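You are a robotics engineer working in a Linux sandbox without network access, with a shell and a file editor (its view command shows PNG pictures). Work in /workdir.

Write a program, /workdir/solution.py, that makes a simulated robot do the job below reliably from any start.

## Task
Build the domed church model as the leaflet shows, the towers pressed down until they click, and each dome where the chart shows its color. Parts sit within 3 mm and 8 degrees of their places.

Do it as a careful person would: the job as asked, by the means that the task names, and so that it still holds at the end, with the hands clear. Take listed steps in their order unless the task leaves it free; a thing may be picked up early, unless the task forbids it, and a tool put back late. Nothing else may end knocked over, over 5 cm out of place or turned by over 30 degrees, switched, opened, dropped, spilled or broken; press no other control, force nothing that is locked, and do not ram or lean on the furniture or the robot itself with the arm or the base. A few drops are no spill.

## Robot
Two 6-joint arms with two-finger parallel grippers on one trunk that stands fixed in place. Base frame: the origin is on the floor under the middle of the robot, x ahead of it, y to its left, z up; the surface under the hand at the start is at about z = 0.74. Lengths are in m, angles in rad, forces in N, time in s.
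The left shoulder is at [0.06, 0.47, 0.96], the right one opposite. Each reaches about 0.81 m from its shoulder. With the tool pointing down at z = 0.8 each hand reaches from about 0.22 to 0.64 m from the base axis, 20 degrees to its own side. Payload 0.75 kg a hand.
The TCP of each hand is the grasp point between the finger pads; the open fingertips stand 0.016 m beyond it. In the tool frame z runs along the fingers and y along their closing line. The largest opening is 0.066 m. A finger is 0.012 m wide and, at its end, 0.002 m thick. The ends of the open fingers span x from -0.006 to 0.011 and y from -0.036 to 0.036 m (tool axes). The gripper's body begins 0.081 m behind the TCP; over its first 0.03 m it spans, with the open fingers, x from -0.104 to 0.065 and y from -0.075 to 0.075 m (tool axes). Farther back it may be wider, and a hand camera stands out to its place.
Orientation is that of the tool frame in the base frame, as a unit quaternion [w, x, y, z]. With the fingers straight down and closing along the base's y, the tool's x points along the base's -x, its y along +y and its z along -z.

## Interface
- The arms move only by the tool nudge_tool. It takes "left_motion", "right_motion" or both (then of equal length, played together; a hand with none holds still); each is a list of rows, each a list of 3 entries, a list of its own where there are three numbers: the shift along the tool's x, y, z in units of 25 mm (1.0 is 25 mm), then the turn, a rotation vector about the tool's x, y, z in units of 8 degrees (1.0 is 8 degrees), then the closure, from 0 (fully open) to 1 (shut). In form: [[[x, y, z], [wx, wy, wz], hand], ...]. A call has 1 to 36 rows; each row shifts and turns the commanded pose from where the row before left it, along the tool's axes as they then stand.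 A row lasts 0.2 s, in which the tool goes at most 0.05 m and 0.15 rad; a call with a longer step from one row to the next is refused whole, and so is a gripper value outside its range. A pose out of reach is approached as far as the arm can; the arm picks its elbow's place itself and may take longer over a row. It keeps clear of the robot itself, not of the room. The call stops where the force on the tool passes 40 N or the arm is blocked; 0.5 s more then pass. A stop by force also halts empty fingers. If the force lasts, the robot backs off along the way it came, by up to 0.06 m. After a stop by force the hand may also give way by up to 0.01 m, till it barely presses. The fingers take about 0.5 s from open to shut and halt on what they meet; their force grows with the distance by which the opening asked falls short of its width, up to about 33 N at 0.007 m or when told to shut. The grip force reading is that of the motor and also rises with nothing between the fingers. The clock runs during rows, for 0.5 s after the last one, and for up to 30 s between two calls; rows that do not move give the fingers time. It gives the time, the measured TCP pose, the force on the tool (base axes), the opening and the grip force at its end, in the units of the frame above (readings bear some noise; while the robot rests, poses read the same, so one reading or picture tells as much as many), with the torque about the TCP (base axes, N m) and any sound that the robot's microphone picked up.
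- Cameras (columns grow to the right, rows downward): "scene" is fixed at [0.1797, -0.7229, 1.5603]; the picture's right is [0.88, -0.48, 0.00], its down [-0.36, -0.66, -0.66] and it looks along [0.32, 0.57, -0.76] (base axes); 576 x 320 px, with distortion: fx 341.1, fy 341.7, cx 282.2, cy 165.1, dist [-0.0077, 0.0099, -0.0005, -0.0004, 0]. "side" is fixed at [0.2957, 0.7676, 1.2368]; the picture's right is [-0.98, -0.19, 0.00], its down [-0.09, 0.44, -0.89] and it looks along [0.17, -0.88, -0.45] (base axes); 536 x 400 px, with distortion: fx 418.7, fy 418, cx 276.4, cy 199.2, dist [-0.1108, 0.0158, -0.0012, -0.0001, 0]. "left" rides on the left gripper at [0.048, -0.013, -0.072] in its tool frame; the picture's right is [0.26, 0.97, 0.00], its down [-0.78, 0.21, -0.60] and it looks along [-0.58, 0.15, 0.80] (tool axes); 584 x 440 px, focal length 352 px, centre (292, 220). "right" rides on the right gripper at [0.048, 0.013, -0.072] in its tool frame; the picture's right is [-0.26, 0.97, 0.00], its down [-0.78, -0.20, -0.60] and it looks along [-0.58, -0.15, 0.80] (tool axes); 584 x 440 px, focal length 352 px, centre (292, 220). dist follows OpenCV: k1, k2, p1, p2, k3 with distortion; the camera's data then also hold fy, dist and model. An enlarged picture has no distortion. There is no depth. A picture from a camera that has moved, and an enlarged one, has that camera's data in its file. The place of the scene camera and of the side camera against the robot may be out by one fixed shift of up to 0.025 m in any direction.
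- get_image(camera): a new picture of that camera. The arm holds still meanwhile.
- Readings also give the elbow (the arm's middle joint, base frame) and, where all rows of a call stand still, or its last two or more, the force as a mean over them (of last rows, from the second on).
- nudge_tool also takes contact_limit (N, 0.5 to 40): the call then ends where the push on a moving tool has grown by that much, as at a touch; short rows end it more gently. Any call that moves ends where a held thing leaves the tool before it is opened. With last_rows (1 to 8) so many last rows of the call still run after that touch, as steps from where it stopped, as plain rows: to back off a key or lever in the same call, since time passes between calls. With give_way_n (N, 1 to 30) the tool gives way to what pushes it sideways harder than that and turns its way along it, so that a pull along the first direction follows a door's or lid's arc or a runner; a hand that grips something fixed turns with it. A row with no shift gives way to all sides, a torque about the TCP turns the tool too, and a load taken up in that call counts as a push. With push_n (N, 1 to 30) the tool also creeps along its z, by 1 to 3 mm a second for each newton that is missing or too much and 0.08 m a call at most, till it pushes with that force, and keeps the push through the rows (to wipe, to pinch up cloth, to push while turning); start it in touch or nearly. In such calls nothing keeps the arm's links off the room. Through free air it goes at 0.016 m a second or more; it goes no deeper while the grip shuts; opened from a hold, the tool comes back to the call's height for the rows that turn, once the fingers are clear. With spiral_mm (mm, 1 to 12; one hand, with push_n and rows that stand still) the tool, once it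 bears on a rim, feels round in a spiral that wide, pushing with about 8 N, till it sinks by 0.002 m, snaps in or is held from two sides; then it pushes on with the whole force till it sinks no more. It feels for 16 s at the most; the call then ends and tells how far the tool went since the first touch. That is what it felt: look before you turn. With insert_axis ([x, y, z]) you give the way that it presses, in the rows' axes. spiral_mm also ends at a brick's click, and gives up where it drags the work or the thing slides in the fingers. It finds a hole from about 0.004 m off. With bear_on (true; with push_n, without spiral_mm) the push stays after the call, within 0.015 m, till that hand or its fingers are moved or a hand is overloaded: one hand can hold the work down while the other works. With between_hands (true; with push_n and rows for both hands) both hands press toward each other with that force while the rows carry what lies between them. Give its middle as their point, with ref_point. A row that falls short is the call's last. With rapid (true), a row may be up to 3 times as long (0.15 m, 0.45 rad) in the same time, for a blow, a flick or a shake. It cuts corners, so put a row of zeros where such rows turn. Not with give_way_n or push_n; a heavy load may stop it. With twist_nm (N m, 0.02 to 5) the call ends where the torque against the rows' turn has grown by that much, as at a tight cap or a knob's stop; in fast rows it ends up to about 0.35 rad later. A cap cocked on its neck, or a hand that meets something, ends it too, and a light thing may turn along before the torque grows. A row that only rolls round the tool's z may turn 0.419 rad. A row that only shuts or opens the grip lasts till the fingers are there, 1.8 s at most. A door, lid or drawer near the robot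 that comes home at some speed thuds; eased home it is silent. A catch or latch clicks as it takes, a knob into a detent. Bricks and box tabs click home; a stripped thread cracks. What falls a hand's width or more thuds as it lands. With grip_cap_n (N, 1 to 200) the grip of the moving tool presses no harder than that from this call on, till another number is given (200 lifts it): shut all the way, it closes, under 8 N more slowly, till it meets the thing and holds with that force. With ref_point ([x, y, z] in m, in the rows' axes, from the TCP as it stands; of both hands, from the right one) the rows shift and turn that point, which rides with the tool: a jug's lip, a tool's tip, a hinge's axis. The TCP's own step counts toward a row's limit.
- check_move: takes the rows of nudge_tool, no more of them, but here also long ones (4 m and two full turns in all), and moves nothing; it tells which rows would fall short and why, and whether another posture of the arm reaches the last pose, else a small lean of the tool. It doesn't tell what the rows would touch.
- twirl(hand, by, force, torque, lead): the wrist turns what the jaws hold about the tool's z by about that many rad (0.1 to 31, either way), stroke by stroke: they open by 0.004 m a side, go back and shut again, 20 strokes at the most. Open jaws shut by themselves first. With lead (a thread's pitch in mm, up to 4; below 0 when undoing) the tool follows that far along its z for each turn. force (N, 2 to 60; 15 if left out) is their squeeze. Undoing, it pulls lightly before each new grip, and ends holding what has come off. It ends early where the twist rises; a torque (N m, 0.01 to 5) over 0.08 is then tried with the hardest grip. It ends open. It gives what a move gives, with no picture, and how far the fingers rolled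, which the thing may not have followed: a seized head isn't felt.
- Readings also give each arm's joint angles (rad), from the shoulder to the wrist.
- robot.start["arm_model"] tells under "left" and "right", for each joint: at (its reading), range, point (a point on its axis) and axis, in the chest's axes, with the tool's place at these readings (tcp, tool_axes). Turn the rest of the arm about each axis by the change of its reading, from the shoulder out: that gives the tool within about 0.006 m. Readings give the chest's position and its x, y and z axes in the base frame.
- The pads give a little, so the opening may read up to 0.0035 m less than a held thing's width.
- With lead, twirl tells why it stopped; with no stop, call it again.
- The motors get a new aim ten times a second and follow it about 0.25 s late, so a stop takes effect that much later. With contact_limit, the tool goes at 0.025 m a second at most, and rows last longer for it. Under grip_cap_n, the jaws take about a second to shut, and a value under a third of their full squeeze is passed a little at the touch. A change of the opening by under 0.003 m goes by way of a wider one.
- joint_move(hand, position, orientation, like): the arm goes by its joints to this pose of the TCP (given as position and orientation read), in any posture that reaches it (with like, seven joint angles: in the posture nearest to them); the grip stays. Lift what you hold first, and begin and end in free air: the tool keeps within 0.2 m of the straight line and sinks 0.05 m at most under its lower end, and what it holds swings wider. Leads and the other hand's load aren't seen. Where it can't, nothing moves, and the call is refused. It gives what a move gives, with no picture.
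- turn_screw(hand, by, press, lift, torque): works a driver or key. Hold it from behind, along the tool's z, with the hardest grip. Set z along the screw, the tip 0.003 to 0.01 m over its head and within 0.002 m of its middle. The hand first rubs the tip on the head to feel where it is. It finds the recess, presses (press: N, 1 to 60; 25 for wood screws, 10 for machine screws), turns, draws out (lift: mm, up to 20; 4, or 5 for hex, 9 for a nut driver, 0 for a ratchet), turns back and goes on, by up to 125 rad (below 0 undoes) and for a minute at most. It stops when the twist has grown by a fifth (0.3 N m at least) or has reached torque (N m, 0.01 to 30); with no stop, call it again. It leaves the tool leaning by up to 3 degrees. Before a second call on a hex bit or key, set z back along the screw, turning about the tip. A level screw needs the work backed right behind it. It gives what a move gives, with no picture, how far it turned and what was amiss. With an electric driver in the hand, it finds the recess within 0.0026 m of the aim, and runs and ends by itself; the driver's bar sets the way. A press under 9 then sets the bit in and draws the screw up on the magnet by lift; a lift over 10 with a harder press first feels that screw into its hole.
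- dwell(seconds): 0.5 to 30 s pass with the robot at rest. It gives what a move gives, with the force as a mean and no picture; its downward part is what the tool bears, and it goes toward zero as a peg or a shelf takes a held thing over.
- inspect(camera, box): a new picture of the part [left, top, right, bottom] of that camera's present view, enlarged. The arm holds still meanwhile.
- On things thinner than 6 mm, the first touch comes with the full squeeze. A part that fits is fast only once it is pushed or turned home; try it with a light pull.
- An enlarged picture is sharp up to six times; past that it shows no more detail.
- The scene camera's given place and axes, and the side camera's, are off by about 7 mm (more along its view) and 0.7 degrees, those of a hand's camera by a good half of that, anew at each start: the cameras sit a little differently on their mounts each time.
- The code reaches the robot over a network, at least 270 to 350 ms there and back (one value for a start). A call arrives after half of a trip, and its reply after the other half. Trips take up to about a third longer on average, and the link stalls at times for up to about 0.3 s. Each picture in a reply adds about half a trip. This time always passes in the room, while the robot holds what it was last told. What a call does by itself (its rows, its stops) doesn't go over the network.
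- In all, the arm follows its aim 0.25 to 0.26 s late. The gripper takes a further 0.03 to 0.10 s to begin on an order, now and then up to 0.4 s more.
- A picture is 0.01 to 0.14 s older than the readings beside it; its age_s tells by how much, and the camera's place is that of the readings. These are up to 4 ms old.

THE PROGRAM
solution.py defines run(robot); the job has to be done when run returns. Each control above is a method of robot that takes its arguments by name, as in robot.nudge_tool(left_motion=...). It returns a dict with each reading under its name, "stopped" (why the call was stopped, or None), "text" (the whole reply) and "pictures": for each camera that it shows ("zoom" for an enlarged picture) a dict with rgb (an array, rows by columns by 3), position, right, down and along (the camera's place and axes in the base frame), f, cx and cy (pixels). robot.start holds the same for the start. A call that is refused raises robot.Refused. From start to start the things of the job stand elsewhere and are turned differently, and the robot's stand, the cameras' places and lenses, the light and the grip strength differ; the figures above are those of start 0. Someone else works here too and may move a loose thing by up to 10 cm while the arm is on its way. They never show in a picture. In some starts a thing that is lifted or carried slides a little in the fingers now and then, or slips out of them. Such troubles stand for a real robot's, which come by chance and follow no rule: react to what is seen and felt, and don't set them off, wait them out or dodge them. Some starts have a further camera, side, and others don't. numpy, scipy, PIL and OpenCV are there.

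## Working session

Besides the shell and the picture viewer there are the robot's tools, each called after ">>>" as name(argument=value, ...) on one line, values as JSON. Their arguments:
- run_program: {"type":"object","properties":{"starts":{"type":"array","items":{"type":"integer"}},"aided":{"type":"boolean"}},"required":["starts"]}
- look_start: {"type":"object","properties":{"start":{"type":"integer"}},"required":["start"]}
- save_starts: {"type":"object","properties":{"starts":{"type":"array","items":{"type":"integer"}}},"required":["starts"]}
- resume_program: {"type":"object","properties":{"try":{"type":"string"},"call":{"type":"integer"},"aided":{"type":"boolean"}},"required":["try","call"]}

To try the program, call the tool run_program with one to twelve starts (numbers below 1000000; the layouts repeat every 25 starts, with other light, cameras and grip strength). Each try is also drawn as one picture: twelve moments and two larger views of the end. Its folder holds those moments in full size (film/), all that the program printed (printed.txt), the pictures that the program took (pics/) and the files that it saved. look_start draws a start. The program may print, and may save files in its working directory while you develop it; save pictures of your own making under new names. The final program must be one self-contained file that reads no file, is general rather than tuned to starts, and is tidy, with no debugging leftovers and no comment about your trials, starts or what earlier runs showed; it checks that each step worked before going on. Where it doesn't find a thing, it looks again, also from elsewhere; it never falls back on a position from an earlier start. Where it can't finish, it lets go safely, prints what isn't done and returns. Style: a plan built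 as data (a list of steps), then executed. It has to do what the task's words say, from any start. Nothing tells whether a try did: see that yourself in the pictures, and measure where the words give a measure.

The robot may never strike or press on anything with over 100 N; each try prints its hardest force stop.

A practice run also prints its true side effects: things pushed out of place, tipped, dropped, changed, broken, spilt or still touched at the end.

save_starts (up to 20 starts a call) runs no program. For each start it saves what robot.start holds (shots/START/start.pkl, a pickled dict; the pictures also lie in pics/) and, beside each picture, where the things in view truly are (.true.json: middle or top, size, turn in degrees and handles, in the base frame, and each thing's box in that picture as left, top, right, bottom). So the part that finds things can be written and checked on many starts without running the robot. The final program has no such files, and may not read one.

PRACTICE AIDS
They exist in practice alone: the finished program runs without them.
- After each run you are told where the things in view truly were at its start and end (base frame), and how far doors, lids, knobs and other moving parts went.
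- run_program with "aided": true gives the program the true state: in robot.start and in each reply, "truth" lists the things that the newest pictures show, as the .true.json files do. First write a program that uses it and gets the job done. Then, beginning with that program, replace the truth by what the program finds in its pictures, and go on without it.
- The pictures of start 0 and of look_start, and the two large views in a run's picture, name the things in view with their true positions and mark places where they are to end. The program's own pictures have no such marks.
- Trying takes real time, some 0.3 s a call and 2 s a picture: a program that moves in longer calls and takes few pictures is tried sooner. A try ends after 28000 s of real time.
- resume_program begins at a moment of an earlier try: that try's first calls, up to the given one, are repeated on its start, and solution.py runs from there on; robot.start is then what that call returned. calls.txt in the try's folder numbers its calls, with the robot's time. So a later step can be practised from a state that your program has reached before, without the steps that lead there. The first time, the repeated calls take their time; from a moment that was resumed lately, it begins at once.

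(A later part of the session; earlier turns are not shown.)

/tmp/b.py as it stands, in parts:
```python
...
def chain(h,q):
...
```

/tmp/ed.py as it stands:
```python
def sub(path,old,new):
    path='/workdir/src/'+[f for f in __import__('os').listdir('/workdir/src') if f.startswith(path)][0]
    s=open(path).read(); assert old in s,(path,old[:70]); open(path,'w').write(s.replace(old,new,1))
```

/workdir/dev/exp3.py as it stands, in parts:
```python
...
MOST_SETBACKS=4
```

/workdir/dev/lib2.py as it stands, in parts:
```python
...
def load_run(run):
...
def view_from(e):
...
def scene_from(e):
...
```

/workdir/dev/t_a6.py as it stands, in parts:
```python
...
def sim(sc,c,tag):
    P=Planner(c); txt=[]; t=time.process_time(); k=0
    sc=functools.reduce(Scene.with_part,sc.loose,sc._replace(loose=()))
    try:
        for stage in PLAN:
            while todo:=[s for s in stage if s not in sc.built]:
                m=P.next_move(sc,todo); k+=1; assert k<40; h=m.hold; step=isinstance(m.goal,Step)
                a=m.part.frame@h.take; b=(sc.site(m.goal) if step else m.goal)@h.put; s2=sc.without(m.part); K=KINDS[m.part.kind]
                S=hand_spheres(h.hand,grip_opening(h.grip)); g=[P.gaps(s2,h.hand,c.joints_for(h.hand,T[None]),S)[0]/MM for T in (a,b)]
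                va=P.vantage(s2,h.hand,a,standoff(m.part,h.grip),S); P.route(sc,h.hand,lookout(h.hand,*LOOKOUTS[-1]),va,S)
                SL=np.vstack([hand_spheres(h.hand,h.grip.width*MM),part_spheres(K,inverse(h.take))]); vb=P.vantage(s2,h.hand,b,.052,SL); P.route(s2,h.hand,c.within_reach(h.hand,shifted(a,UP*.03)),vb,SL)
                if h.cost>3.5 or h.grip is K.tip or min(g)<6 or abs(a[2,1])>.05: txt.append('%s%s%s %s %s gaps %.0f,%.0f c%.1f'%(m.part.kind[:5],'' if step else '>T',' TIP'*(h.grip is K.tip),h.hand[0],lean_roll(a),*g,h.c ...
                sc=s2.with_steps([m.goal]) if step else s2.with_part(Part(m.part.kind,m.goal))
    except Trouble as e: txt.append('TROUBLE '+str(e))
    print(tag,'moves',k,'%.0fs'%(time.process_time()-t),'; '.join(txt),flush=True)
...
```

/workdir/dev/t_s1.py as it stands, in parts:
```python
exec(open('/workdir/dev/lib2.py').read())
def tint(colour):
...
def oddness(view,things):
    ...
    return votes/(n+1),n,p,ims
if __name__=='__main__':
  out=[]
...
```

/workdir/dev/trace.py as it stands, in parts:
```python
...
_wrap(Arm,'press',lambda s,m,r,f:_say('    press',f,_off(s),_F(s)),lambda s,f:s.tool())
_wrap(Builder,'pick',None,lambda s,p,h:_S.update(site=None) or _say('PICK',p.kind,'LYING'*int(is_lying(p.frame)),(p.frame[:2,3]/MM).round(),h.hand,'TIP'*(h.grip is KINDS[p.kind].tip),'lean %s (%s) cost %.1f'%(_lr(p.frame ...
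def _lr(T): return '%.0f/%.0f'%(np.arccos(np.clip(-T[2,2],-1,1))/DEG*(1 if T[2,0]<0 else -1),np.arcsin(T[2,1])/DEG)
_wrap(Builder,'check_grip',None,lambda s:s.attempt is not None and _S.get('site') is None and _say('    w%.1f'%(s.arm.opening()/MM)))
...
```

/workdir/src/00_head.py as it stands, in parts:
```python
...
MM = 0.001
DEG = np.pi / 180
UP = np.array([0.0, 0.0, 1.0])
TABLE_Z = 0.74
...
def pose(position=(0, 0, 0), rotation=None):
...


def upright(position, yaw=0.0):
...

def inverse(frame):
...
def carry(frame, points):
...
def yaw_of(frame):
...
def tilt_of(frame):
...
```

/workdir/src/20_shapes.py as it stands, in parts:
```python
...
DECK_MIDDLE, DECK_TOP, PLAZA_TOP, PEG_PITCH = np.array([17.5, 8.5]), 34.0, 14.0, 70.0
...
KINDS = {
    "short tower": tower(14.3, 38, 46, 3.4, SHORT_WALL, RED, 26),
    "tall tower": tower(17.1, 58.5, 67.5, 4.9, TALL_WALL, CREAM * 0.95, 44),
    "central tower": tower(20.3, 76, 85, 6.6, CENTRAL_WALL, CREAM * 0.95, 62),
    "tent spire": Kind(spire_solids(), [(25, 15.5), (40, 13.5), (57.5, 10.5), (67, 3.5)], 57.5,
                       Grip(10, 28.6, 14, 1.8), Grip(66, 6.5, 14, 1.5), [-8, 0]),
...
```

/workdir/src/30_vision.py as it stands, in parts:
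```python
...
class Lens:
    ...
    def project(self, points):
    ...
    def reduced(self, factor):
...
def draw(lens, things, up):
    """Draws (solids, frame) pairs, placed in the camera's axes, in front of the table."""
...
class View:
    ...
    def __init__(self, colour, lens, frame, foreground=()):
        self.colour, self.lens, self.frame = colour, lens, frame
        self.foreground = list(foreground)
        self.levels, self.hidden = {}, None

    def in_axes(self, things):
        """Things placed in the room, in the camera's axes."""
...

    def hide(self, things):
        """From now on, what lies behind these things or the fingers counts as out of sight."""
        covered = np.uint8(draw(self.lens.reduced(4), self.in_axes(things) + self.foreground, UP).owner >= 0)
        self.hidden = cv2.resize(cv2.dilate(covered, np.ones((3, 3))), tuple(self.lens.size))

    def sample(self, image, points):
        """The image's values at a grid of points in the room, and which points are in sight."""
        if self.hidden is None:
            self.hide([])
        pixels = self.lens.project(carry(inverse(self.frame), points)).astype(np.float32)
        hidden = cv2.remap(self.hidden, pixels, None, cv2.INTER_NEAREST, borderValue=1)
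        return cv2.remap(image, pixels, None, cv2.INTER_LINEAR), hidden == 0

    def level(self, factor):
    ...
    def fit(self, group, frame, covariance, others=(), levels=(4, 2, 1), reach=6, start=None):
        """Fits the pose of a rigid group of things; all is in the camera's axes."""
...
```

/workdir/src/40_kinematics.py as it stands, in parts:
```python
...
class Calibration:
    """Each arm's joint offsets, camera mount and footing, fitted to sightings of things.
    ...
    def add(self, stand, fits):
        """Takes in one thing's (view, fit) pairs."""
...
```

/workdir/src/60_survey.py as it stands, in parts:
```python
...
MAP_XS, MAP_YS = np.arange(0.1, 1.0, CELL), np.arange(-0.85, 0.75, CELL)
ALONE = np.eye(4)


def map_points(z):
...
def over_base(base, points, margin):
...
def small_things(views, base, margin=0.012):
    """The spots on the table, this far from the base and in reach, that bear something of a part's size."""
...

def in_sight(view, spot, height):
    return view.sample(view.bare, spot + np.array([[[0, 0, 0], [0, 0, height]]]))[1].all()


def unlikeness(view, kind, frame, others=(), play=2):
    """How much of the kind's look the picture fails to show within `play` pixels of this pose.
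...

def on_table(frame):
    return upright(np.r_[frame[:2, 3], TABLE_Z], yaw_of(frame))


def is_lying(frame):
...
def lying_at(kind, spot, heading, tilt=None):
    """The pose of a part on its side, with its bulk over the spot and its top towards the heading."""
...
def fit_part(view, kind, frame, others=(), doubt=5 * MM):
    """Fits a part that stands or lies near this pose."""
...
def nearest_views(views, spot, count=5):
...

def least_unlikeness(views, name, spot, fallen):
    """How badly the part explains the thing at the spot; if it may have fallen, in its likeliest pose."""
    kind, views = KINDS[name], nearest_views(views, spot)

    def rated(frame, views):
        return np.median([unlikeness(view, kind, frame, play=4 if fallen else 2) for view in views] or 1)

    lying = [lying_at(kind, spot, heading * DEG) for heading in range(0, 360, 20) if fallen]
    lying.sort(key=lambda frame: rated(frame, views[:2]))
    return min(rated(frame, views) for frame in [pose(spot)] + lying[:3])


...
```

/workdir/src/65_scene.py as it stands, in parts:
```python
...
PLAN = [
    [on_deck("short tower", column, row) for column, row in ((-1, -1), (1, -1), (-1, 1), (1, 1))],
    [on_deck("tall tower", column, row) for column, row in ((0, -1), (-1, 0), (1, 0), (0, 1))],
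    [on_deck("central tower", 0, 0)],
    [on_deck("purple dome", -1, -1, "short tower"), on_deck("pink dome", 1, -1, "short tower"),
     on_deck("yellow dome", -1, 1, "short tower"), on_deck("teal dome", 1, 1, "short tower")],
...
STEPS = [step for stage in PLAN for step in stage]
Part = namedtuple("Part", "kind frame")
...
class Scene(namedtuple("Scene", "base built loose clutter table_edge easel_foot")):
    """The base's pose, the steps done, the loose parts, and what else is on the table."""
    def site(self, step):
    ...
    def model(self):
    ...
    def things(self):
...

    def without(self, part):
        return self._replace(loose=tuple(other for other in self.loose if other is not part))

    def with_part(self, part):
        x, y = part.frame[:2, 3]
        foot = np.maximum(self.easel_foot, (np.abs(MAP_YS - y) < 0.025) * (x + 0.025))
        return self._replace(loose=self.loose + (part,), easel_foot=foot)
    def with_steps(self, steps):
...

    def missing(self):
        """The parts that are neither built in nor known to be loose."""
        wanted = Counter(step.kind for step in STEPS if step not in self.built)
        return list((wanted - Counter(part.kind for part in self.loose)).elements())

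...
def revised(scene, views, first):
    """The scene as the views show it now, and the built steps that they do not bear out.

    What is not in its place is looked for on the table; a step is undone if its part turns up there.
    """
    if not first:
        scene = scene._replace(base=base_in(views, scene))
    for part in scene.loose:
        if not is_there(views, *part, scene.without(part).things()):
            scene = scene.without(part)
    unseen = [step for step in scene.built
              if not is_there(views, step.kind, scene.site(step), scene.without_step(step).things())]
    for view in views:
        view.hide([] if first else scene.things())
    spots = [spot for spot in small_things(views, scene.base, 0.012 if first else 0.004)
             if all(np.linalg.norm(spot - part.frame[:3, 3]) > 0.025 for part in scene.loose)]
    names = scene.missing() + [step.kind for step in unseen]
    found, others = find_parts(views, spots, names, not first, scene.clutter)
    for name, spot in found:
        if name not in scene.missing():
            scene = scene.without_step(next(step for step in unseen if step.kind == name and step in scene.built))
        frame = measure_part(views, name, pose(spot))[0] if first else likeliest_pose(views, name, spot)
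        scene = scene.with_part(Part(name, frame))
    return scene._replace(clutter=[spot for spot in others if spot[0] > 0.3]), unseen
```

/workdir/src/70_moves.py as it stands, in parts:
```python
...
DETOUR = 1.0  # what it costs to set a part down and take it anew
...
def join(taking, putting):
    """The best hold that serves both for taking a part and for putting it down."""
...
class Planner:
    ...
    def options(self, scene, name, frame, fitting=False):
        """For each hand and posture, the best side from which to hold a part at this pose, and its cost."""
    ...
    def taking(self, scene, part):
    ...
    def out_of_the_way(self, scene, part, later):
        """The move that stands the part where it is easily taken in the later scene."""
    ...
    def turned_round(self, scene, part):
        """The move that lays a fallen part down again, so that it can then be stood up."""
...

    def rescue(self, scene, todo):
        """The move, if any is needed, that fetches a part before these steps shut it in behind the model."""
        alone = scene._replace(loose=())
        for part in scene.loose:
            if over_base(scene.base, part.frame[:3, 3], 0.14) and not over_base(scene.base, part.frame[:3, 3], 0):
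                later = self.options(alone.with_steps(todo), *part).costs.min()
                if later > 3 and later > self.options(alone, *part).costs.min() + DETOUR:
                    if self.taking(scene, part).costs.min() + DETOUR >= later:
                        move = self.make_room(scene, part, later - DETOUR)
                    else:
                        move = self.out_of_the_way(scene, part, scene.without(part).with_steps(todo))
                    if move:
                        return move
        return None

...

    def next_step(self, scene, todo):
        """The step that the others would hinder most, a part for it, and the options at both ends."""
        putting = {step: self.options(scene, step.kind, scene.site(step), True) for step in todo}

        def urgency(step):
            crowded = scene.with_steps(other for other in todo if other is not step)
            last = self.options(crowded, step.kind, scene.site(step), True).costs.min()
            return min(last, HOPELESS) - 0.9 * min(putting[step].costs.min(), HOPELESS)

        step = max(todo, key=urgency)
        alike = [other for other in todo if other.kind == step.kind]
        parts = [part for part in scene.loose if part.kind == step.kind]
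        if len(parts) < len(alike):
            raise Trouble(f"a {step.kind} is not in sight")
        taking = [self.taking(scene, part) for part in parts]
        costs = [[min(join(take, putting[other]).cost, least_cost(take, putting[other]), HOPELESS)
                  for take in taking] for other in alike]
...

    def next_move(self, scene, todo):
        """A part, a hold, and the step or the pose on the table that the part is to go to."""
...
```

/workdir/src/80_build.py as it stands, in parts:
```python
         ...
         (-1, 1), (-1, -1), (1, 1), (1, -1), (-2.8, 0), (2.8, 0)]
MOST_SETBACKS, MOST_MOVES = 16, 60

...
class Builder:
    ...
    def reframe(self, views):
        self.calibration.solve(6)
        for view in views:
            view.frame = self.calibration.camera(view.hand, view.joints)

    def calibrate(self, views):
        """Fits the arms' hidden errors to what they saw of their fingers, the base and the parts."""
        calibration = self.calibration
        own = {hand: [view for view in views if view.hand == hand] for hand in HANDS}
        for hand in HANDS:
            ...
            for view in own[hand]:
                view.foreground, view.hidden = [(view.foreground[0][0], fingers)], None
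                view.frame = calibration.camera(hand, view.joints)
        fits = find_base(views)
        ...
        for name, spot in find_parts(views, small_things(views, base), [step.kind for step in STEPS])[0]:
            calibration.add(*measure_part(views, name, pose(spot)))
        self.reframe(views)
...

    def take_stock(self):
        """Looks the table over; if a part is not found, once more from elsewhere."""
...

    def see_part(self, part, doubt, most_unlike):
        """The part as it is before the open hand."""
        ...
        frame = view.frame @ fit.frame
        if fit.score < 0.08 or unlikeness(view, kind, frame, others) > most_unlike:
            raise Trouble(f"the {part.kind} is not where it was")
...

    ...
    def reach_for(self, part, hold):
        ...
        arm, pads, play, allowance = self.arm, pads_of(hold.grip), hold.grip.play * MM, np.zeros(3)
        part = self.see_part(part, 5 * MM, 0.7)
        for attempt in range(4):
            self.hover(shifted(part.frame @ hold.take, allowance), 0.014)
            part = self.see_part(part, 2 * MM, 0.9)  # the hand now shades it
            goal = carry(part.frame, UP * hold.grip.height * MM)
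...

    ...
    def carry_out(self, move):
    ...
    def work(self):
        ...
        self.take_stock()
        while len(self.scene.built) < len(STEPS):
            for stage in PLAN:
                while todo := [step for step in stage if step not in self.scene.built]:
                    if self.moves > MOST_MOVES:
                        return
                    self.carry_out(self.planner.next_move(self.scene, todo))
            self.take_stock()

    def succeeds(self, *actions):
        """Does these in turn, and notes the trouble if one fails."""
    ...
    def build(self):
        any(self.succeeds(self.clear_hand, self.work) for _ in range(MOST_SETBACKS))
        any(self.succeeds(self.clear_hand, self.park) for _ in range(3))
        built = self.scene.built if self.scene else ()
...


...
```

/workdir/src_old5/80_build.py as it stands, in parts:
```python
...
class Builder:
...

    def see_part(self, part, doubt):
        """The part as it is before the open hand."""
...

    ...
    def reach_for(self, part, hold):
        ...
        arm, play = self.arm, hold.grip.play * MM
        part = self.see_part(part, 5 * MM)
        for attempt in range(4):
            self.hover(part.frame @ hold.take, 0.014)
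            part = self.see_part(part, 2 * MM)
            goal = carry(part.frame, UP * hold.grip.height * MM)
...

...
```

View /workdir/pics/m.png

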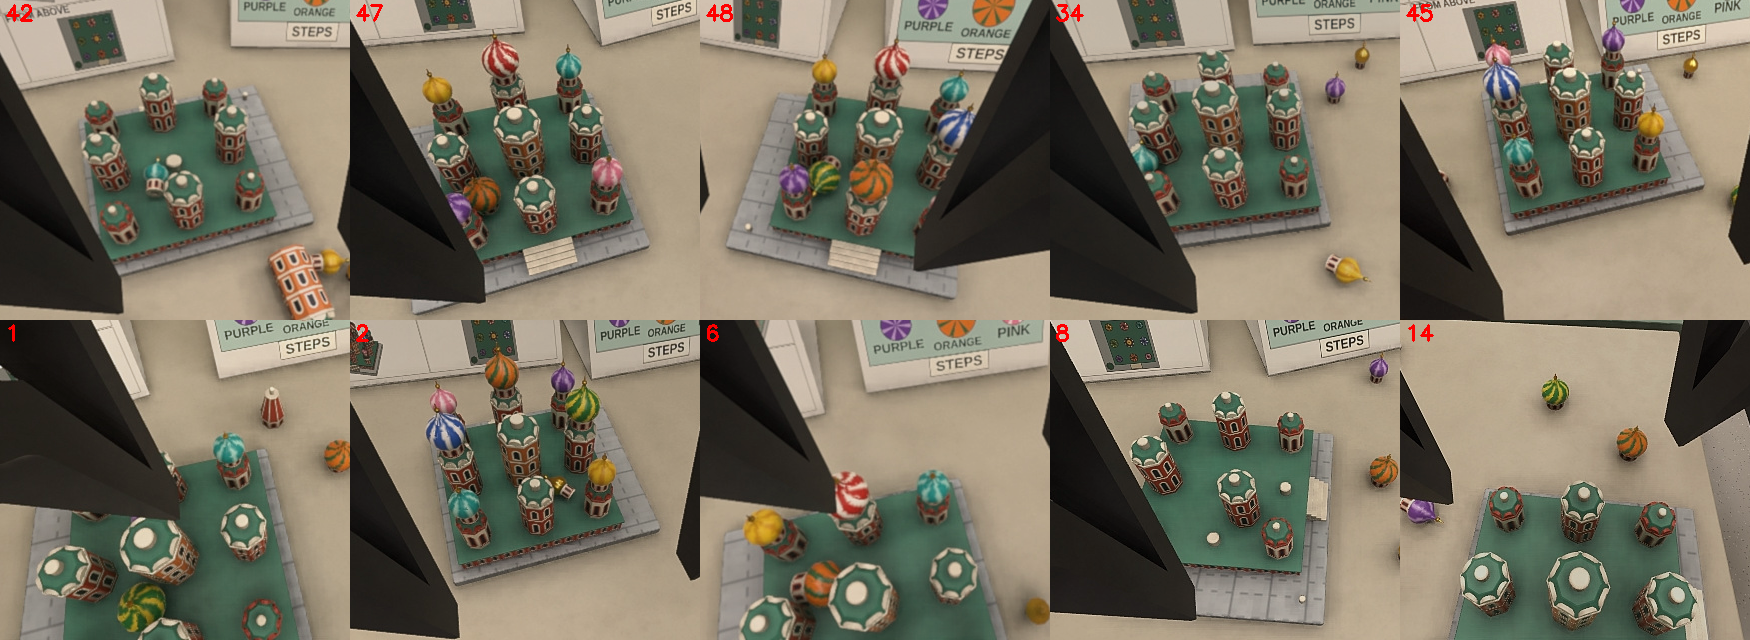

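```bash
cd /workdir; cat > /tmp/e1.py <<'E'
exec(open('/tmp/ed.py').read())
sub('30','''        self.levels, self.hidden = {}, None
''','''        self.levels, self.depth = {}, None
''')
sub('30','''    def hide(self, things):
        """From now on, what lies behind these things or the fingers counts as out of sight."""
        covered = np.uint8(draw(self.lens.reduced(4), self.in_axes(things) + self.foreground, UP).owner >= 0)
        self.hidden = cv2.resize(cv2.dilate(covered, np.ones((3, 3))), tuple(self.lens.size))

    def sample(self, image, points):
        """The image's values at a grid of points in the room, and which points are in sight."""
        if self.hidden is None:
            self.hide([])
        pixels = self.lens.project(carry(inverse(self.frame), points)).astype(np.float32)
        hidden = cv2.remap(self.hidden, pixels, None, cv2.INTER_NEAREST, borderValue=1)
        return cv2.remap(image, pixels, None, cv2.INTER_LINEAR), hidden == 0
''','''    def expect(self, things):
        """Draws these things and the fingers; from now on they block the view."""
        drawing = draw(self.lens.reduced(2), self.in_axes(things) + self.foreground, self.frame[2, :3])
        self.depth = cv2.resize(cv2.erode(np.float32(drawing.depth), np.ones((5, 5))), tuple(self.lens.size),
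                                interpolation=cv2.INTER_NEAREST)
        return drawing

    def sample(self, image, points, beyond=2.0):
        """The image's values at a grid of points in the room, and where the view is free to so far beyond them."""
        if self.depth is None:
            self.expect([])
        points = carry(inverse(self.frame), points)
        pixels = self.lens.project(points).astype(np.float32)
        depth = cv2.remap(self.depth, pixels, None, cv2.INTER_NEAREST)
        return cv2.remap(image, pixels, None, cv2.INTER_LINEAR), depth > np.maximum(points[..., 2] + beyond, 0)
''')
sub('80','view.foreground, view.hidden = ','view.foreground, view.depth = ')
sub('60','''def in_sight(view, spot, height):
    return view.sample(view.bare, spot + np.array([[[0, 0, 0], [0, 0, height]]]))[1].all()
''','''def oddness(view, things):
    """From 0 to 1 for each pixel: how far its tint is from that of the things drawn there."""
    drawn, near = view.expect(things).colour, np.ones((3, 3))
    seen = cv2.resize(view.colour, drawn.shape[1::-1], interpolation=cv2.INTER_AREA)
    seen, drawn = (np.log(cv2.GaussianBlur(colour, (0, 0), 1.3) + 0.05) @ TINTS.T for colour in (seen, drawn))
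    beyond = np.maximum(seen - cv2.dilate(drawn, near), cv2.erode(drawn, near) - seen).clip(0)
    return cv2.resize(np.minimum(np.linalg.norm(beyond, axis=2) / 0.25, 1), tuple(view.lens.size))


def things_on_base(views, base, things):
    """The spots on the base that bear something besides the known things."""
    points = map_points(TABLE_Z + PLAZA_TOP * MM)
    on_deck = (np.abs(carry(inverse(base), points)[..., :2] / MM - DECK_MIDDLE) < 97).all(-1)
    points[on_deck, 2] = TABLE_Z + DECK_TOP * MM
    samples = [view.sample(oddness(view, things), points + UP * 0.015, 0) for view in views]
    odd = sum(odd * seen for odd, seen in samples) / (sum(seen for _, seen in samples) + 1)
    odd = cv2.GaussianBlur(np.float32(odd), (0, 0), 1.5)
    return list(points[(odd == cv2.dilate(odd, np.ones((11, 11)))) & (odd > 0.4) & over_base(base, points, 0.004)])


def in_sight(view, spot, height):
    return view.sample(view.bare, spot + np.array([[[0, 0, 0], [0, 0, height]]]), -0.03)[1].all()
''')
sub('60','''ALONE = np.eye(4)
''','''ALONE = np.eye(4)
TINTS = np.array([[1, -1, 0], [0, -1, 1], [0.05, 0.1, 0.05]], np.float32)
''')
sub('60','''def on_table(frame):
    return upright(np.r_[frame[:2, 3], TABLE_Z], yaw_of(frame))
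''','''def on_table(frame, level=TABLE_Z):
    return upright(np.r_[frame[:2, 3], level], yaw_of(frame))
''')
s=open('/workdir/src/60_survey.py').read()
a=s.index('def least_unlikeness(')
s=s[:a]+'''def least_unlikeness(views, name, spot, known):
    """How badly the part explains the thing at the spot.

    Once other things are known the work has begun, and the part may have fallen over.
    """
    kind, views = KINDS[name], nearest_views(views, spot)

    def rated(frame, views):
        return np.median([unlikeness(view, kind, frame, known, 4 if known else 2) for view in views] or 1)

    lying = [lying_at(kind, spot, heading * DEG) for heading in range(0, 360, 20) if known]
    lying.sort(key=lambda frame: rated(frame, views[:2]))
    return min(rated(frame, views) for frame in [pose(spot)] + lying[:3])


def find_parts(views, spots, names, known=(), clutter=()):
    """Gives each of the named parts the spot that looks most like it; also the spots left over."""
    looks = {name: [least_unlikeness(views, name, spot, known) for spot in spots] for name in set(names)}
    costs = np.full((len(names), len(spots) + len(names)), 0.5)
    for column, spot in enumerate(spots):
        taken = any(np.linalg.norm(spot - other) < 0.02 for other in clutter)
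        costs[:, column] = [looks[name][column] * (1 + taken) for name in names]
    columns = linear_sum_assignment(np.log(costs))[1]
    return ([(name, spots[column]) for name, column in zip(names, columns) if column < len(spots)],
            [spot for column, spot in enumerate(spots) if column not in columns])


def measure_part(views, name, frame, level=TABLE_Z, known=()):
    """The pose of a part that rests on this level and is near the given pose, and its (view, fit) pairs."""
    kind = KINDS[name]
    fits = [(view, fit_part(view, kind, frame, known)) for view in views]
    fits = [(view, fit) for view, fit in fits if fit.score > 0.25]
    if not fits:
        return frame, []
    frames, weights = np.array([view.frame @ fit.frame for view, fit in fits]), [fit.score ** 2 for _, fit in fits]
    if is_lying(frame):
        middle = np.median([carry(frame, UP * 0.45 * kind.height * MM) for frame in frames], 0)
        heading = np.arctan2(*(weights @ frames[:, :3, 2])[1::-1])
        return lying_at(kind, np.r_[middle[:2], level], heading, tilt_of(frame)), fits
    yaw = np.angle(weights @ np.exp(8j * np.array([yaw_of(frame) for frame in frames]))) / 8
    return on_table(upright(np.median(frames[:, :3, 3], 0), yaw), level), fits


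def standing_pose(views, name, spot):
    return measure_part(nearest_views(views, spot), name, pose(spot))


def likeliest_pose(views, name, spot, known):
    """The pose, standing or lying, in which the edges of the part at this spot fit the views best."""
    kind, near = KINDS[name], nearest_views(views, spot)
    guesses = [pose(spot)] + [lying_at(kind, spot, heading * DEG, (90 - slant) * DEG)
                              for slant in kind.slants for heading in range(0, 360, 30)]
    return max((measure_part(near, name, guess, spot[2], known)[0] for guess in guesses),
               key=lambda frame: sum(fit_part(view, kind, frame, known, 1.5 * MM).score for view in near))


'''
open('/workdir/src/60_survey.py','w').write(s)
sub('80','calibration.add(*measure_part(views, name, pose(spot)))','calibration.add(*standing_pose(views, name, spot))')
sub('65','''    for view in views:
        view.hide([] if first else scene.things())
    spots = [spot for spot in small_things(views, scene.base, 0.012 if first else 0.004)
             if all(np.linalg.norm(spot - part.frame[:3, 3]) > 0.025 for part in scene.loose)]
    names = scene.missing() + [step.kind for step in unseen]
    found, others = find_parts(views, spots, names, not first, scene.clutter)
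''','''    known = [] if first else scene.things()
    spots = things_on_base(views, scene.base, known) if known else []
    spots += [spot for spot in small_things(views, scene.base, 0.012 if first else 0.004)
              if all(np.linalg.norm(spot - part.frame[:3, 3]) > 0.025 for part in scene.loose)]
    names = scene.missing() + [step.kind for step in unseen]
    found, others = find_parts(views, spots, names, known, scene.clutter)
''')
sub('65','frame = measure_part(views, name, pose(spot))[0] if first else likeliest_pose(views, name, spot)','frame = standing_pose(views, name, spot)[0] if first else likeliest_pose(views, name, spot, known)')
sub('65','''What is not in its place is looked for on the table; a step is undone if its part turns up there.''','''What is not in its place is looked for elsewhere; a step is undone if its part turns up there.''')
E
python /tmp/e1.py
cat > dev/t_s3.py <<'E'
exec(open('/workdir/dev/lib2.py').read())
# survey after each drop: usage t_s3.py run:n ...
def describe(p): return '%s %s %s'%(p.kind,(carry(p.frame,UP*KINDS[p.kind].height/2*MM)/MM).round().astype(int),'LYING h%.0f t%.0f'%(np.arctan2(*p.frame[1::-1,2])/DEG,tilt_of(p.frame)/DEG) if is_lying(p.frame) else '')
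_lu=least_unlikeness; U=[]
def least_unlikeness(v,name,spot,*a):
    r=_lu(v,name,spot,*a); U.append((name[:5],(spot/MM).round().astype(int).tolist(),round(float(r),2),len(nearest_views(v,spot)))); return r
for a in sys.argv[1:]:
    run,n=a.split(':'); n=int(n); L,c=load_run(run); V=[view_from(e) for e in L[n-15:n+1]]; sc=scene_from(L[n]); t=time.time(); U.clear()
    new,unseen=revised(sc,V,False)
    print(a,'%.0fs'%(time.time()-t),'built',len(new.built),'missing',new.missing(),'unseen',[s.kind for s in unseen],[describe(p) for p in new.loose if not any(p is q for q in sc.loose)])
    print('    ',[u for u in U if u[2]<0.75 or u[1][2]>745 and u[2]<0.9],flush=True)
    pickle.dump(((new.base,[STEPS.index(s) for s in new.built],[tuple(p) for p in new.loose],*new[3:]),c.__dict__),open(f'/tmp/sc_{run}_{n}.pkl','wb'))
E
(python dev/t_s3.py 040_start49:33 041_start42:114 041_start47:154 041_start48:157 041_start34:144 041_start45:165 > /tmp/o1 &  python dev/t_s3.py 041_start1:159 041_start2:161 041_start6:151 041_start8:100 041_start14:122 > /tmp/o2; wait); cat /tmp/o1 /tmp/o2
```

```text
040_start49:33 12s built 0 missing [] unseen [] ['short tower [ 471 -127  788] LYING h-43 t89']
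     [('short', [476, -126, 774], 0.18, 5), ('short', [256, 94, 740], 0.72, 3), ('short', [388, 530, 740], 0.53, 2)]
041_start42:114 40s built 8 missing ['teal dome'] unseen [] ['central tower [ 355 -139  760] LYING h-176 t89', 'yellow dome [ 304 -218  766] ', 'green dome [ 470 -455  770] ', 'tree [321  49 755] LYING h-159 t80']
     [('teal ', [320, 50, 740], 0.6, 4), ('green', [320, 50, 740], 0.55, 4), ('green', [472, -454, 740], 0.14, 5), ('yello', [480, -10, 774], 0.63, 5), ('yello', [304, -218, 740], 0.4, 4), ('yello', [356, -138, 740], 0.65, 4), ('yello', [472, -454, 740], 0.6, 5), ('yello', [540, 534, 740], 0.71, 5), ('tree', [480, -10, 774], 0.82, 5), ('tree', [224, 646, 740], 0.37, 2), ('tree', [320, 50, 740], 0.09, 4), ('tree', [472, -454, 740], 0.7, 5), ('tree', [676, 678, 740], 0.68, 3), ('centr', [480, -10, 774], 0.7, 5), ('centr', [304, -218, 740], 0.63, 4), ('centr', [348, 530, 740], 0.69, 2), ('centr', [356, -138, 740], 0.46, 4), ('centr', [540, 534, 740], 0.43, 5)]
041_start47:154 34s built 14 missing ['blue dome'] unseen [] ['orange dome [450  25 804] ', 'green dome [621 580 759] LYING h-169 t77']
     [('orang', [448, 18, 774], 0.19, 4), ('orang', [384, 582, 740], 0.56, 2), ('orang', [576, 594, 740], 0.51, 4), ('orang', [624, 578, 740], 0.72, 3), ('blue ', [236, -62, 740], 0.71, 3), ('blue ', [480, 586, 740], 0.27, 3), ('green', [624, 578, 740], 0.33, 3)]
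041_start48:157 13s built 16 missing ['green dome', 'tree'] unseen [] ['tent spire [436  74 808] ']
     [('green', [436, 74, 774], 0.5, 2), ('tent ', [436, 74, 774], 0.49, 2), ('tent ', [328, 630, 740], 0.52, 3), ('tent ', [516, 646, 740], 0.62, 3)]
041_start34:144 28s built 9 missing ['teal dome'] unseen [] ['pink dome [490 140 755] LYING h96 t77', 'yellow dome [ 369 -123  755] LYING h-134 t77']
     [('pink ', [516, 70, 774], 0.55, 3), ('pink ', [380, 590, 740], 0.54, 2), ('pink ', [488, 134, 740], 0.4, 4), ('yello', [516, 70, 774], 0.68, 3), ('yello', [372, -118, 740], 0.12, 4), ('yello', [572, 586, 740], 0.67, 4), ('teal ', [516, 70, 774], 0.81, 3)]
041_start45:165 27s built 14 missing ['orange dome'] unseen [] ['green dome [ 436 -261  755] LYING h130 t118', 'red dome [535 105 759] LYING h170 t77']
     [('orang', [380, 534, 740], 0.58, 2), ('orang', [436, -262, 740], 0.68, 5), ('orang', [540, 98, 740], 0.36, 3), ('orang', [572, 542, 740], 0.43, 5), ('green', [436, -262, 740], 0.39, 5), ('red d', [380, 534, 740], 0.54, 2), ('red d', [540, 98, 740], 0.2, 3), ('red d', [572, 542, 740], 0.48, 5)]
041_start1:159 36s built 11 missing ['pink dome'] unseen [] ['purple dome [ 565 -129  800] ', 'green dome [ 486 -122  804] ']
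     [('green', [484, -122, 774], 0.43, 5), ('pink ', [484, -122, 774], 0.66, 5), ('pink ', [564, -122, 774], 0.6, 4), ('pink ', [380, 482, 740], 0.54, 2), ('purpl', [564, -122, 774], 0.43, 4), ('purpl', [700, 622, 740], 0.72, 2)]
041_start2:161 28s built 16 missing ['red dome'] unseen [] ['tent spire [ 472 -485  751] LYING h-25 t98', 'gold dome [506 -93 786] LYING h43 t77']
     [('tent ', [504, -98, 774], 0.4, 3), ('tent ', [392, 478, 740], 0.55, 2), ('tent ', [468, -478, 740], 0.23, 5), ('tent ', [576, 482, 740], 0.6, 5), ('gold ', [504, -98, 774], 0.24, 3), ('gold ', [392, 478, 740], 0.67, 2), ('gold ', [468, -478, 740], 0.58, 5), ('red d', [504, -98, 774], 0.42, 3), ('red d', [392, 478, 740], 0.6, 2), ('red d', [468, -478, 740], 0.33, 5), ('red d', [576, 482, 740], 0.5, 5)]
041_start6:151 22s built 14 missing [] unseen [] ['orange dome [ 499 -151  793] LYING h-95 t77', 'green dome [667  11 759] LYING h89 t77', 'blue dome [365 411 755] LYING h179 t118']
     [('green', [660, 10, 740], 0.32, 3), ('blue ', [360, 418, 740], 0.24, 4), ('blue ', [432, 434, 740], 0.24, 5), ('orang', [508, -154, 774], 0.22, 4), ('orang', [528, 438, 740], 0.37, 5), ('orang', [660, 10, 740], 0.69, 3)]
041_start8:100 23s built 6 missing ['tall tower'] unseen [] ['tall tower [455 -22 812] ', 'central tower [488 205 760] LYING h123 t89']
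     [('centr', [460, -26, 774], 0.32, 5), ('centr', [392, 578, 740], 0.66, 2), ('centr', [496, 194, 740], 0.28, 5), ('centr', [584, 582, 740], 0.42, 3), ('tall ', [460, -26, 774], 0.13, 5), ('tall ', [264, 334, 740], 0.74, 3), ('tall ', [392, 578, 740], 0.56, 2), ('tall ', [496, 194, 740], 0.46, 5), ('tall ', [584, 582, 740], 0.45, 3)]
041_start14:122 13s built 10 missing ['pink dome', 'teal dome'] unseen [] ['purple dome [ 548 -260  755] LYING h154 t77']
     [('pink ', [328, 438, 740], 0.59, 3), ('purpl', [552, -262, 740], 0.16, 5)]
```

```bash
cd /workdir; cat > /tmp/e1.py <<'E'
exec(open('/tmp/ed.py').read())
sub('60','''        taken = any(np.linalg.norm(spot - other) < 0.02 for other in clutter)
        costs[:, column] = [looks[name][column] * (1 + taken) for name in names]
''','''        # what has been there before is hardly a lost part; what is new on the base can be nothing else
        weight = 2 if any(np.linalg.norm(spot - other) < 0.02 for other in clutter) else 1
        costs[:, column] = [looks[name][column] * (0.4 if spot[2] > TABLE_Z else weight) for name in names]
''')
sub('60','(odd > 0.4)','(odd > 0.45)')
sub('80','def see_part(self, part, doubt, most_unlike):','def see_part(self, part, doubt):')
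sub('80','if fit.score < 0.08 or unlikeness(view, kind, frame, others) > most_unlike:','if fit.score < 0.08 or unlikeness(view, kind, frame, others) > 0.8 and fit.score < 0.2:')
sub('80','self.see_part(part, 5 * MM, 0.7)','self.see_part(part, 5 * MM)')
sub('80','self.see_part(part, 2 * MM, 0.9)  # the hand now shades it','self.see_part(part, 2 * MM)')
E
python /tmp/e1.py
(python dev/t_s3.py 041_start42:114 041_start48:121 > /tmp/o1 &  python dev/t_s3.py 041_start34:144 > /tmp/o2; wait); cat /tmp/o1 /tmp/o2 | cut -c1-300
cat > dev/t_s4.py <<'E'
exec(open('/workdir/dev/lib2.py').read())
def load_scene(a):
    s,cd=pickle.load(open('/tmp/sc_%s.pkl'%a.replace(':','_'),'rb')); c=Calibration.__new__(Calibration); c.__dict__=cd
    return scene_from({'scene':s}),c
def lr(T): return '%.0f/%.0f'%(np.arccos(np.clip(-T[2,2],-1,1))/DEG*(1 if T[2,0]<0 else -1),np.arcsin(T[2,1])/DEG)
if __name__=='__main__':
  for a in sys.argv[1:]:
    sc,c=load_scene(a); P=Planner(c)
    for p in sc.loose:
        if over_base(sc.base,p.frame[:3,3],0):
            o=P.taking(sc,p); h=join(o,o)
            print(a,p.kind,'LYING'*int(is_lying(p.frame)),(carry(inverse(sc.base),carry(p.frame,UP*.022))/MM)[:2].round()-DECK_MIDDLE,'cost %.1f'%o.costs.min(),h.hand,h.grip,lr(p.frame@h.take),lr(h.take))
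E
python dev/t_s4.py 040_start49:33 041_start42:114 041_start47:154 041_start48:121 041_start34:144 041_start1:159 041_start2:161 041_start6:151 041_start8:100
```

```text
041_start42:114 43s built 8 missing ['teal dome'] unseen [] ['central tower [480 -15 794] LYING h-90 t89', 'yellow dome [ 304 -218  766] ', 'green dome [ 470 -455  770] ', 'tree [321  49 755] LYING h-159 t80']
     [('green', [320, 50, 740], 0.55, 4), ('green', [472, -454, 740], 0.14, 5), ('tree', [480, -10, 774], 0.82, 5), ('tree', [224, 646, 740], 0.37, 2), ('tree', [320, 50, 740], 0.09, 4), ('tree', [472, -454, 740], 0.7, 5), ('tree', [676, 678, 740], 0.68, 3), ('centr', [480, -10, 774], 0.7, 5), ('cen
041_start48:121 9s built 16 missing [] unseen [] ['green dome [435  77 793] LYING h171 t77']
     [('green', [432, 70, 774], 0.58, 3)]
041_start34:144 29s built 9 missing ['teal dome'] unseen [] ['pink dome [517  68 789] LYING h-60 t77', 'yellow dome [ 369 -123  755] LYING h-134 t77']
     [('pink ', [516, 70, 774], 0.55, 3), ('pink ', [380, 590, 740], 0.54, 2), ('pink ', [488, 134, 740], 0.4, 4), ('yello', [516, 70, 774], 0.68, 3), ('yello', [372, -118, 740], 0.12, 4), ('yello', [572, 586, 740], 0.67, 4), ('teal ', [516, 70, 774], 0.81, 3)]
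040_start49:33 short tower LYING [ 41.5 -61.5] cost 1.8 right Grip(height=54, width=6.8, depth=14, play=1.5) -9/0 80/0
041_start42:114 central tower LYING [50.5 32.5] cost inf left Grip(height=62, width=40.6, depth=14, play=2.7) -134/0 -45/0
041_start47:154 orange dome  [-51.5 -37.5] cost 2.3 left Grip(height=52.5, width=4.9, depth=13, play=1.5) 10/0 10/0
041_start48:121 green dome LYING [-49.5 -33.5] cost inf left Grip(height=24, width=36.2, depth=10, play=2.7) -122/0 -45/0
041_start34:144 pink dome LYING [ 38.5 -87.5] cost inf left Grip(height=22, width=28.6, depth=10, play=2.7) -122/0 -45/0
041_start1:159 purple dome  [-18.5  43.5] cost inf left Grip(height=22, width=28.6, depth=10, play=2.7) -45/0 -45/0
041_start1:159 green dome  [-24.5 -34.5] cost 2.4 right Grip(height=52.5, width=4.9, depth=13, play=1.5) -15/0 -15/0
041_start2:161 gold dome LYING [-31.5  33.5] cost inf left Grip(height=20, width=22.8, depth=10, play=2.7) -122/0 -45/0
041_start6:151 orange dome LYING [-37.5  24.5] cost inf left Grip(height=24, width=36.2, depth=10, play=2.7) -122/0 -45/0
041_start8:100 tall tower  [-33.5 -27.5] cost 0.2 right Grip(height=44, width=34.2, depth=14, play=2.7) 15/0 15/0
```

```bash
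cd /workdir; cat > /tmp/e1.py <<'E'
exec(open('/tmp/ed.py').read())
sub('60','''        # what has been there before is hardly a lost part; what is new on the base can be nothing else
        weight = 2 if any(np.linalg.norm(spot - other) < 0.02 for other in clutter) else 1
        costs[:, column] = [looks[name][column] * (0.4 if spot[2] > TABLE_Z else weight) for name in names]
''','''        cost = np.array([looks[name][column] for name in names])
        if spot[2] > TABLE_Z:  # what is new on the base can only be a lost part
            cost = np.minimum(cost, 0.4 + 0.05 * cost.clip(0, 1.5))
        elif any(np.linalg.norm(spot - other) < 0.02 for other in clutter):
            cost *= 2
        costs[:, column] = cost
''')
sub('60','''def things_on_base(views, base, things):
    """The spots on the base that bear something besides the known things."""
''','''def things_on_base(views, base, things, tops):
    """The spots on the base, or on these free tops of towers, that bear something besides the known things."""
''')
sub('60','''    points[on_deck, 2] = TABLE_Z + DECK_TOP * MM
''','''    points[on_deck, 2] = TABLE_Z + DECK_TOP * MM
    for top in tops:
        points[np.linalg.norm((points - top)[..., :2], axis=-1) < 0.016, 2] = top[2]
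''')
sub('65','spots = things_on_base(views, scene.base, known) if known else []',
'''tops = [scene.site(step)[:3, 3] for step in scene.todo()]
    spots = things_on_base(views, scene.base, known, tops) if known else []''')
sub('65','''    def without(self, part):
        return self._replace(loose=tuple(other for other in self.loose if other is not part))
''','''    def without(self, part):
        """The scene less this part, be it loose or built in."""
        return self._replace(
            loose=tuple(other for other in self.loose if other is not part),
            built=tuple(step for step in self.built if not np.array_equal(self.site(step), part.frame)))
''')
sub('65','''    def missing(self):''','''    def todo(self):
        """The open steps of the first stage that has any."""
        return next(filter(None, ([step for step in stage if step not in self.built] for stage in PLAN)), [])

    def is_on_base(self, part):
        return over_base(self.base, carry(part.frame, UP * KINDS[part.kind].body.height * MM), 0)

    def neighbours(self, part):
        """What stands near the part, as piles from the top down; the model counts for a part on the base."""
        piles = [[other] for other in self.without(part).loose]
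        if self.is_on_base(part):
            piles += [[Part(step.kind, self.site(step)) for step in self.built[::-1] if step.site[:2] == place]
                      for place in sorted({step.site[:2] for step in self.built})]
        reach = 0.11 if self.is_on_base(part) else 0.17
        return [pile for pile in piles if np.linalg.norm((pile[0].frame - part.frame)[:2, 3]) < reach]

    def missing(self):''')
s=open('/workdir/src/70_moves.py').read()
a=s.index('    def rescue('); b=s.index('    def next_step(')
s=s[:a]+'''    def off_the_base(self, scene, part):
        """The move that takes a fallen part off the base, or makes room for that."""
        return (self.out_of_the_way(scene, part, scene.without(part))
                or is_lying(part.frame) and self.turned_round(scene, part) or self.make_room(scene, part, 5))

    def out_from_behind(self, scene, part, todo):
        """The move, if any is needed, that fetches a part before these steps shut it in behind the model."""
        alone = scene._replace(loose=())
        later = self.options(alone.with_steps(todo), *part).costs.min()
        if later <= 3 or later <= self.options(alone, *part).costs.min() + DETOUR:
            return None
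        if self.taking(scene, part).costs.min() + DETOUR >= later:
            return self.make_room(scene, part, later - DETOUR)
        return self.out_of_the_way(scene, part, scene.without(part).with_steps(todo))

    def rescue(self, scene, todo):
        """The move, if any, that has to come before these steps."""
        for part in sorted(scene.loose, key=scene.is_on_base, reverse=True):
            if over_base(scene.base, part.frame[:3, 3], 0.14):
                move = self.off_the_base(scene, part) if scene.is_on_base(part) else self.out_from_behind(scene, part, todo)
                if move:
                    return move
        return None

    def make_room(self, scene, part, cost=np.inf):
        """The move, if there is one, that takes away a neighbour which makes taking the part cost so much."""
        for count in (1, 2, 3):
            for piles in itertools.combinations(scene.neighbours(part), count):
                if self.taking(functools.reduce(Scene.without, itertools.chain(*piles), scene), part).costs.min() < cost:
                    for other, *_ in piles:
                        if move := self.out_of_the_way(scene, other, scene.without(other)):
                            return move
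        return None

'''+s[b:]
open('/workdir/src/70_moves.py','w').write(s)
sub('80','''        while len(self.scene.built) < len(STEPS):
            for stage in PLAN:
                while todo := [step for step in stage if step not in self.scene.built]:
                    if self.moves > MOST_MOVES:
                        return
                    self.carry_out(self.planner.next_move(self.scene, todo))
            self.take_stock()
''','''        while (todo := self.scene.todo()) and self.moves < MOST_MOVES:
            self.carry_out(self.planner.next_move(self.scene, todo))
            if not self.scene.todo():
                self.take_stock()
''')
sub('80','''        any(self.succeeds(self.clear_hand, self.work) for _ in range(MOST_SETBACKS))
''','''        setbacks = []  # how many moves had been begun at each of them
        while len(setbacks) < MOST_SETBACKS and setbacks.count(self.moves) < MOST_STALLS:
            if self.succeeds(self.clear_hand, self.work):
                break
            setbacks.append(self.moves)
''')
sub('80','MOST_SETBACKS, MOST_MOVES = 16, 60','MOST_MOVES, MOST_SETBACKS, MOST_STALLS = 70, 18, 4')
E
python /tmp/e1.py; cat dev/t_a6.py; cat dev/t_plan.py
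```

```text
__name__='x'; exec(open('/workdir/dev/t_a3.py').read())
def lean_roll(T): return '%.0f/%.0f'%(np.arccos(-T[2,2])/DEG*(1 if T[2,0]<0 else -1),np.arcsin(T[2,1])/DEG)
def sim(sc,c,tag):
    P=Planner(c); txt=[]; t=time.process_time(); k=0
    sc=functools.reduce(Scene.with_part,sc.loose,sc._replace(loose=()))
    try:
        for stage in PLAN:
            while todo:=[s for s in stage if s not in sc.built]:
                m=P.next_move(sc,todo); k+=1; assert k<40; h=m.hold; step=isinstance(m.goal,Step)
                a=m.part.frame@h.take; b=(sc.site(m.goal) if step else m.goal)@h.put; s2=sc.without(m.part); K=KINDS[m.part.kind]
                S=hand_spheres(h.hand,grip_opening(h.grip)); g=[P.gaps(s2,h.hand,c.joints_for(h.hand,T[None]),S)[0]/MM for T in (a,b)]
                va=P.vantage(s2,h.hand,a,standoff(m.part,h.grip),S); P.route(sc,h.hand,lookout(h.hand,*LOOKOUTS[-1]),va,S)
                SL=np.vstack([hand_spheres(h.hand,h.grip.width*MM),part_spheres(K,inverse(h.take))]); vb=P.vantage(s2,h.hand,b,.052,SL); P.route(s2,h.hand,c.within_reach(h.hand,shifted(a,UP*.03)),vb,SL)
                if h.cost>3.5 or h.grip is K.tip or min(g)<6 or abs(a[2,1])>.05: txt.append('%s%s%s %s %s gaps %.0f,%.0f c%.1f'%(m.part.kind[:5],'' if step else '>T',' TIP'*(h.grip is K.tip),h.hand[0],lean_roll(a),*g,h.cost))
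                sc=s2.with_steps([m.goal]) if step else s2.with_part(Part(m.part.kind,m.goal))
    except Trouble as e: txt.append('TROUBLE '+str(e))
    print(tag,'moves',k,'%.0fs'%(time.process_time()-t),'; '.join(txt),flush=True)
if sys.argv[1:]:
  for a in sys.argv[1:]:
    run,n=a.split(':'); sc,c,L=state(run,int(n)); sim(sc,c,a)
__name__='x'; exec(open('/workdir/dev/t_p3.py').read())
def lean_roll(T): return '%.0f/%.0f'%(np.arccos(-T[2,2])/DEG*(1 if T[2,0]<0 else -1),np.arcsin(T[2,1])/DEG)
for n in map(int,sys.argv[1:]):
    sc,c=get(n); P=Planner(c); txt=[]; t=time.process_time(); k=0
    try:
        for stage in PLAN:
            while todo:=[s for s in stage if s not in sc.built]:
                m=P.next_move(sc,todo); k+=1; assert k<40; h=m.hold; step=isinstance(m.goal,Step)
                a=m.part.frame@h.take; b=(sc.site(m.goal) if step else m.goal)@h.put; s2=sc.without(m.part); K=KINDS[m.part.kind]
                S=hand_spheres(h.hand,grip_opening(h.grip)); g=[P.gaps(s2,h.hand,c.joints_for(h.hand,T[None]),S)[0]/MM for T in (a,b)]
                va=P.vantage(s2,h.hand,a,standoff(m.part,h.grip),S); P.route(sc,h.hand,lookout(h.hand,*LOOKOUTS[-1]),va,S)
                SL=np.vstack([hand_spheres(h.hand,h.grip.width*MM),part_spheres(K,inverse(h.take))]); vb=P.vantage(s2,h.hand,b,.052,SL); P.route(s2,h.hand,c.within_reach(h.hand,shifted(a,UP*.03)),vb,SL)
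                if h.cost>3.5 or h.grip is K.tip or min(g)<6 or abs(a[2,1])>.05: txt.append('%s%s%s %s %s gaps %.0f,%.0f c%.1f'%(m.part.kind[:5],'' if step else '>T',' TIP'*(h.grip is K.tip),h.hand[0],lean_roll(a),*g,h.cost))
                sc=s2.with_steps([m.goal]) if step else s2.with_part(Part(m.part.kind,m.goal))
    except Trouble as e: txt.append('TROUBLE '+str(e))
    print(n,'moves',k,'%.0fs'%(time.process_time()-t),'; '.join(txt),flush=True)
```

```bash
cd /workdir; ls; wc -l src/*; cat dev/build.sh; ls dev
```

```text
dev
pics
runs
shots
solution.py
src
src_old1
src_old2
src_old3
src_old4
src_old5
start0
   103 src/00_head.py
    97 src/10_solids.py
   136 src/20_shapes.py
   218 src/30_vision.py
   194 src/40_kinematics.py
   198 src/50_arm.py
   269 src/60_survey.py
   157 src/65_scene.py
   298 src/70_moves.py
   382 src/80_build.py
  2052 total
#!/bin/bash
# usage: dev/build.sh extra files...
cd /workdir; cat src/*.py "$@" > solution.py; python -c "import ast;ast.parse(open('solution.py').read())"
assign.pkl
base0.py
base_p.pkl
build.sh
cal_009_start0.pkl
cal_009_start5.pkl
cals.pkl
dome_p.pkl
exp1.py
exp2.py
exp3.py
finger_p.pkl
lib.py
lib2.py
mk_scenes.py
mont.py
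partobs.py
plot.py
scenes.pkl
scenes25.pkl
see.py
see2.py
shapes.py
short.py
site.pkl
stat.py
survey_only.py
t_a1.py
t_a2.py
t_a3.py
t_a4.py
t_a5.py
t_a6.py
t_b1.py
t_b2.py
t_c1.py
t_g.py
t_h.py
t_h2.py
t_h3.py
t_hand.py
t_k.py
t_keep.py
t_l1.py
t_l2.py
t_ly.py
t_ly2.py
t_ly3.py
t_moved.py
t_p1.py
t_p2.py
t_p3.py
t_p4.py
t_p5.py
t_p6.py
t_p7.py
t_plan.py
t_q.py
t_q2.py
t_reach.py
t_rev.py
t_s1.py
t_s2.py
t_s3.py
t_s4.py
t_shapes.py
t_shapes2.py
t_site.py
t_site2.py
t_tr.py
t_x13.py
top.py
tower_p.pkl
trace.py
x1.py
x10.py
x11.py
x12.py
x13.py
x2.py
x20.py
x3.py
x4.py
x5.py
x6.py
x7.py
x8.py
x9.py
xarm.py
```

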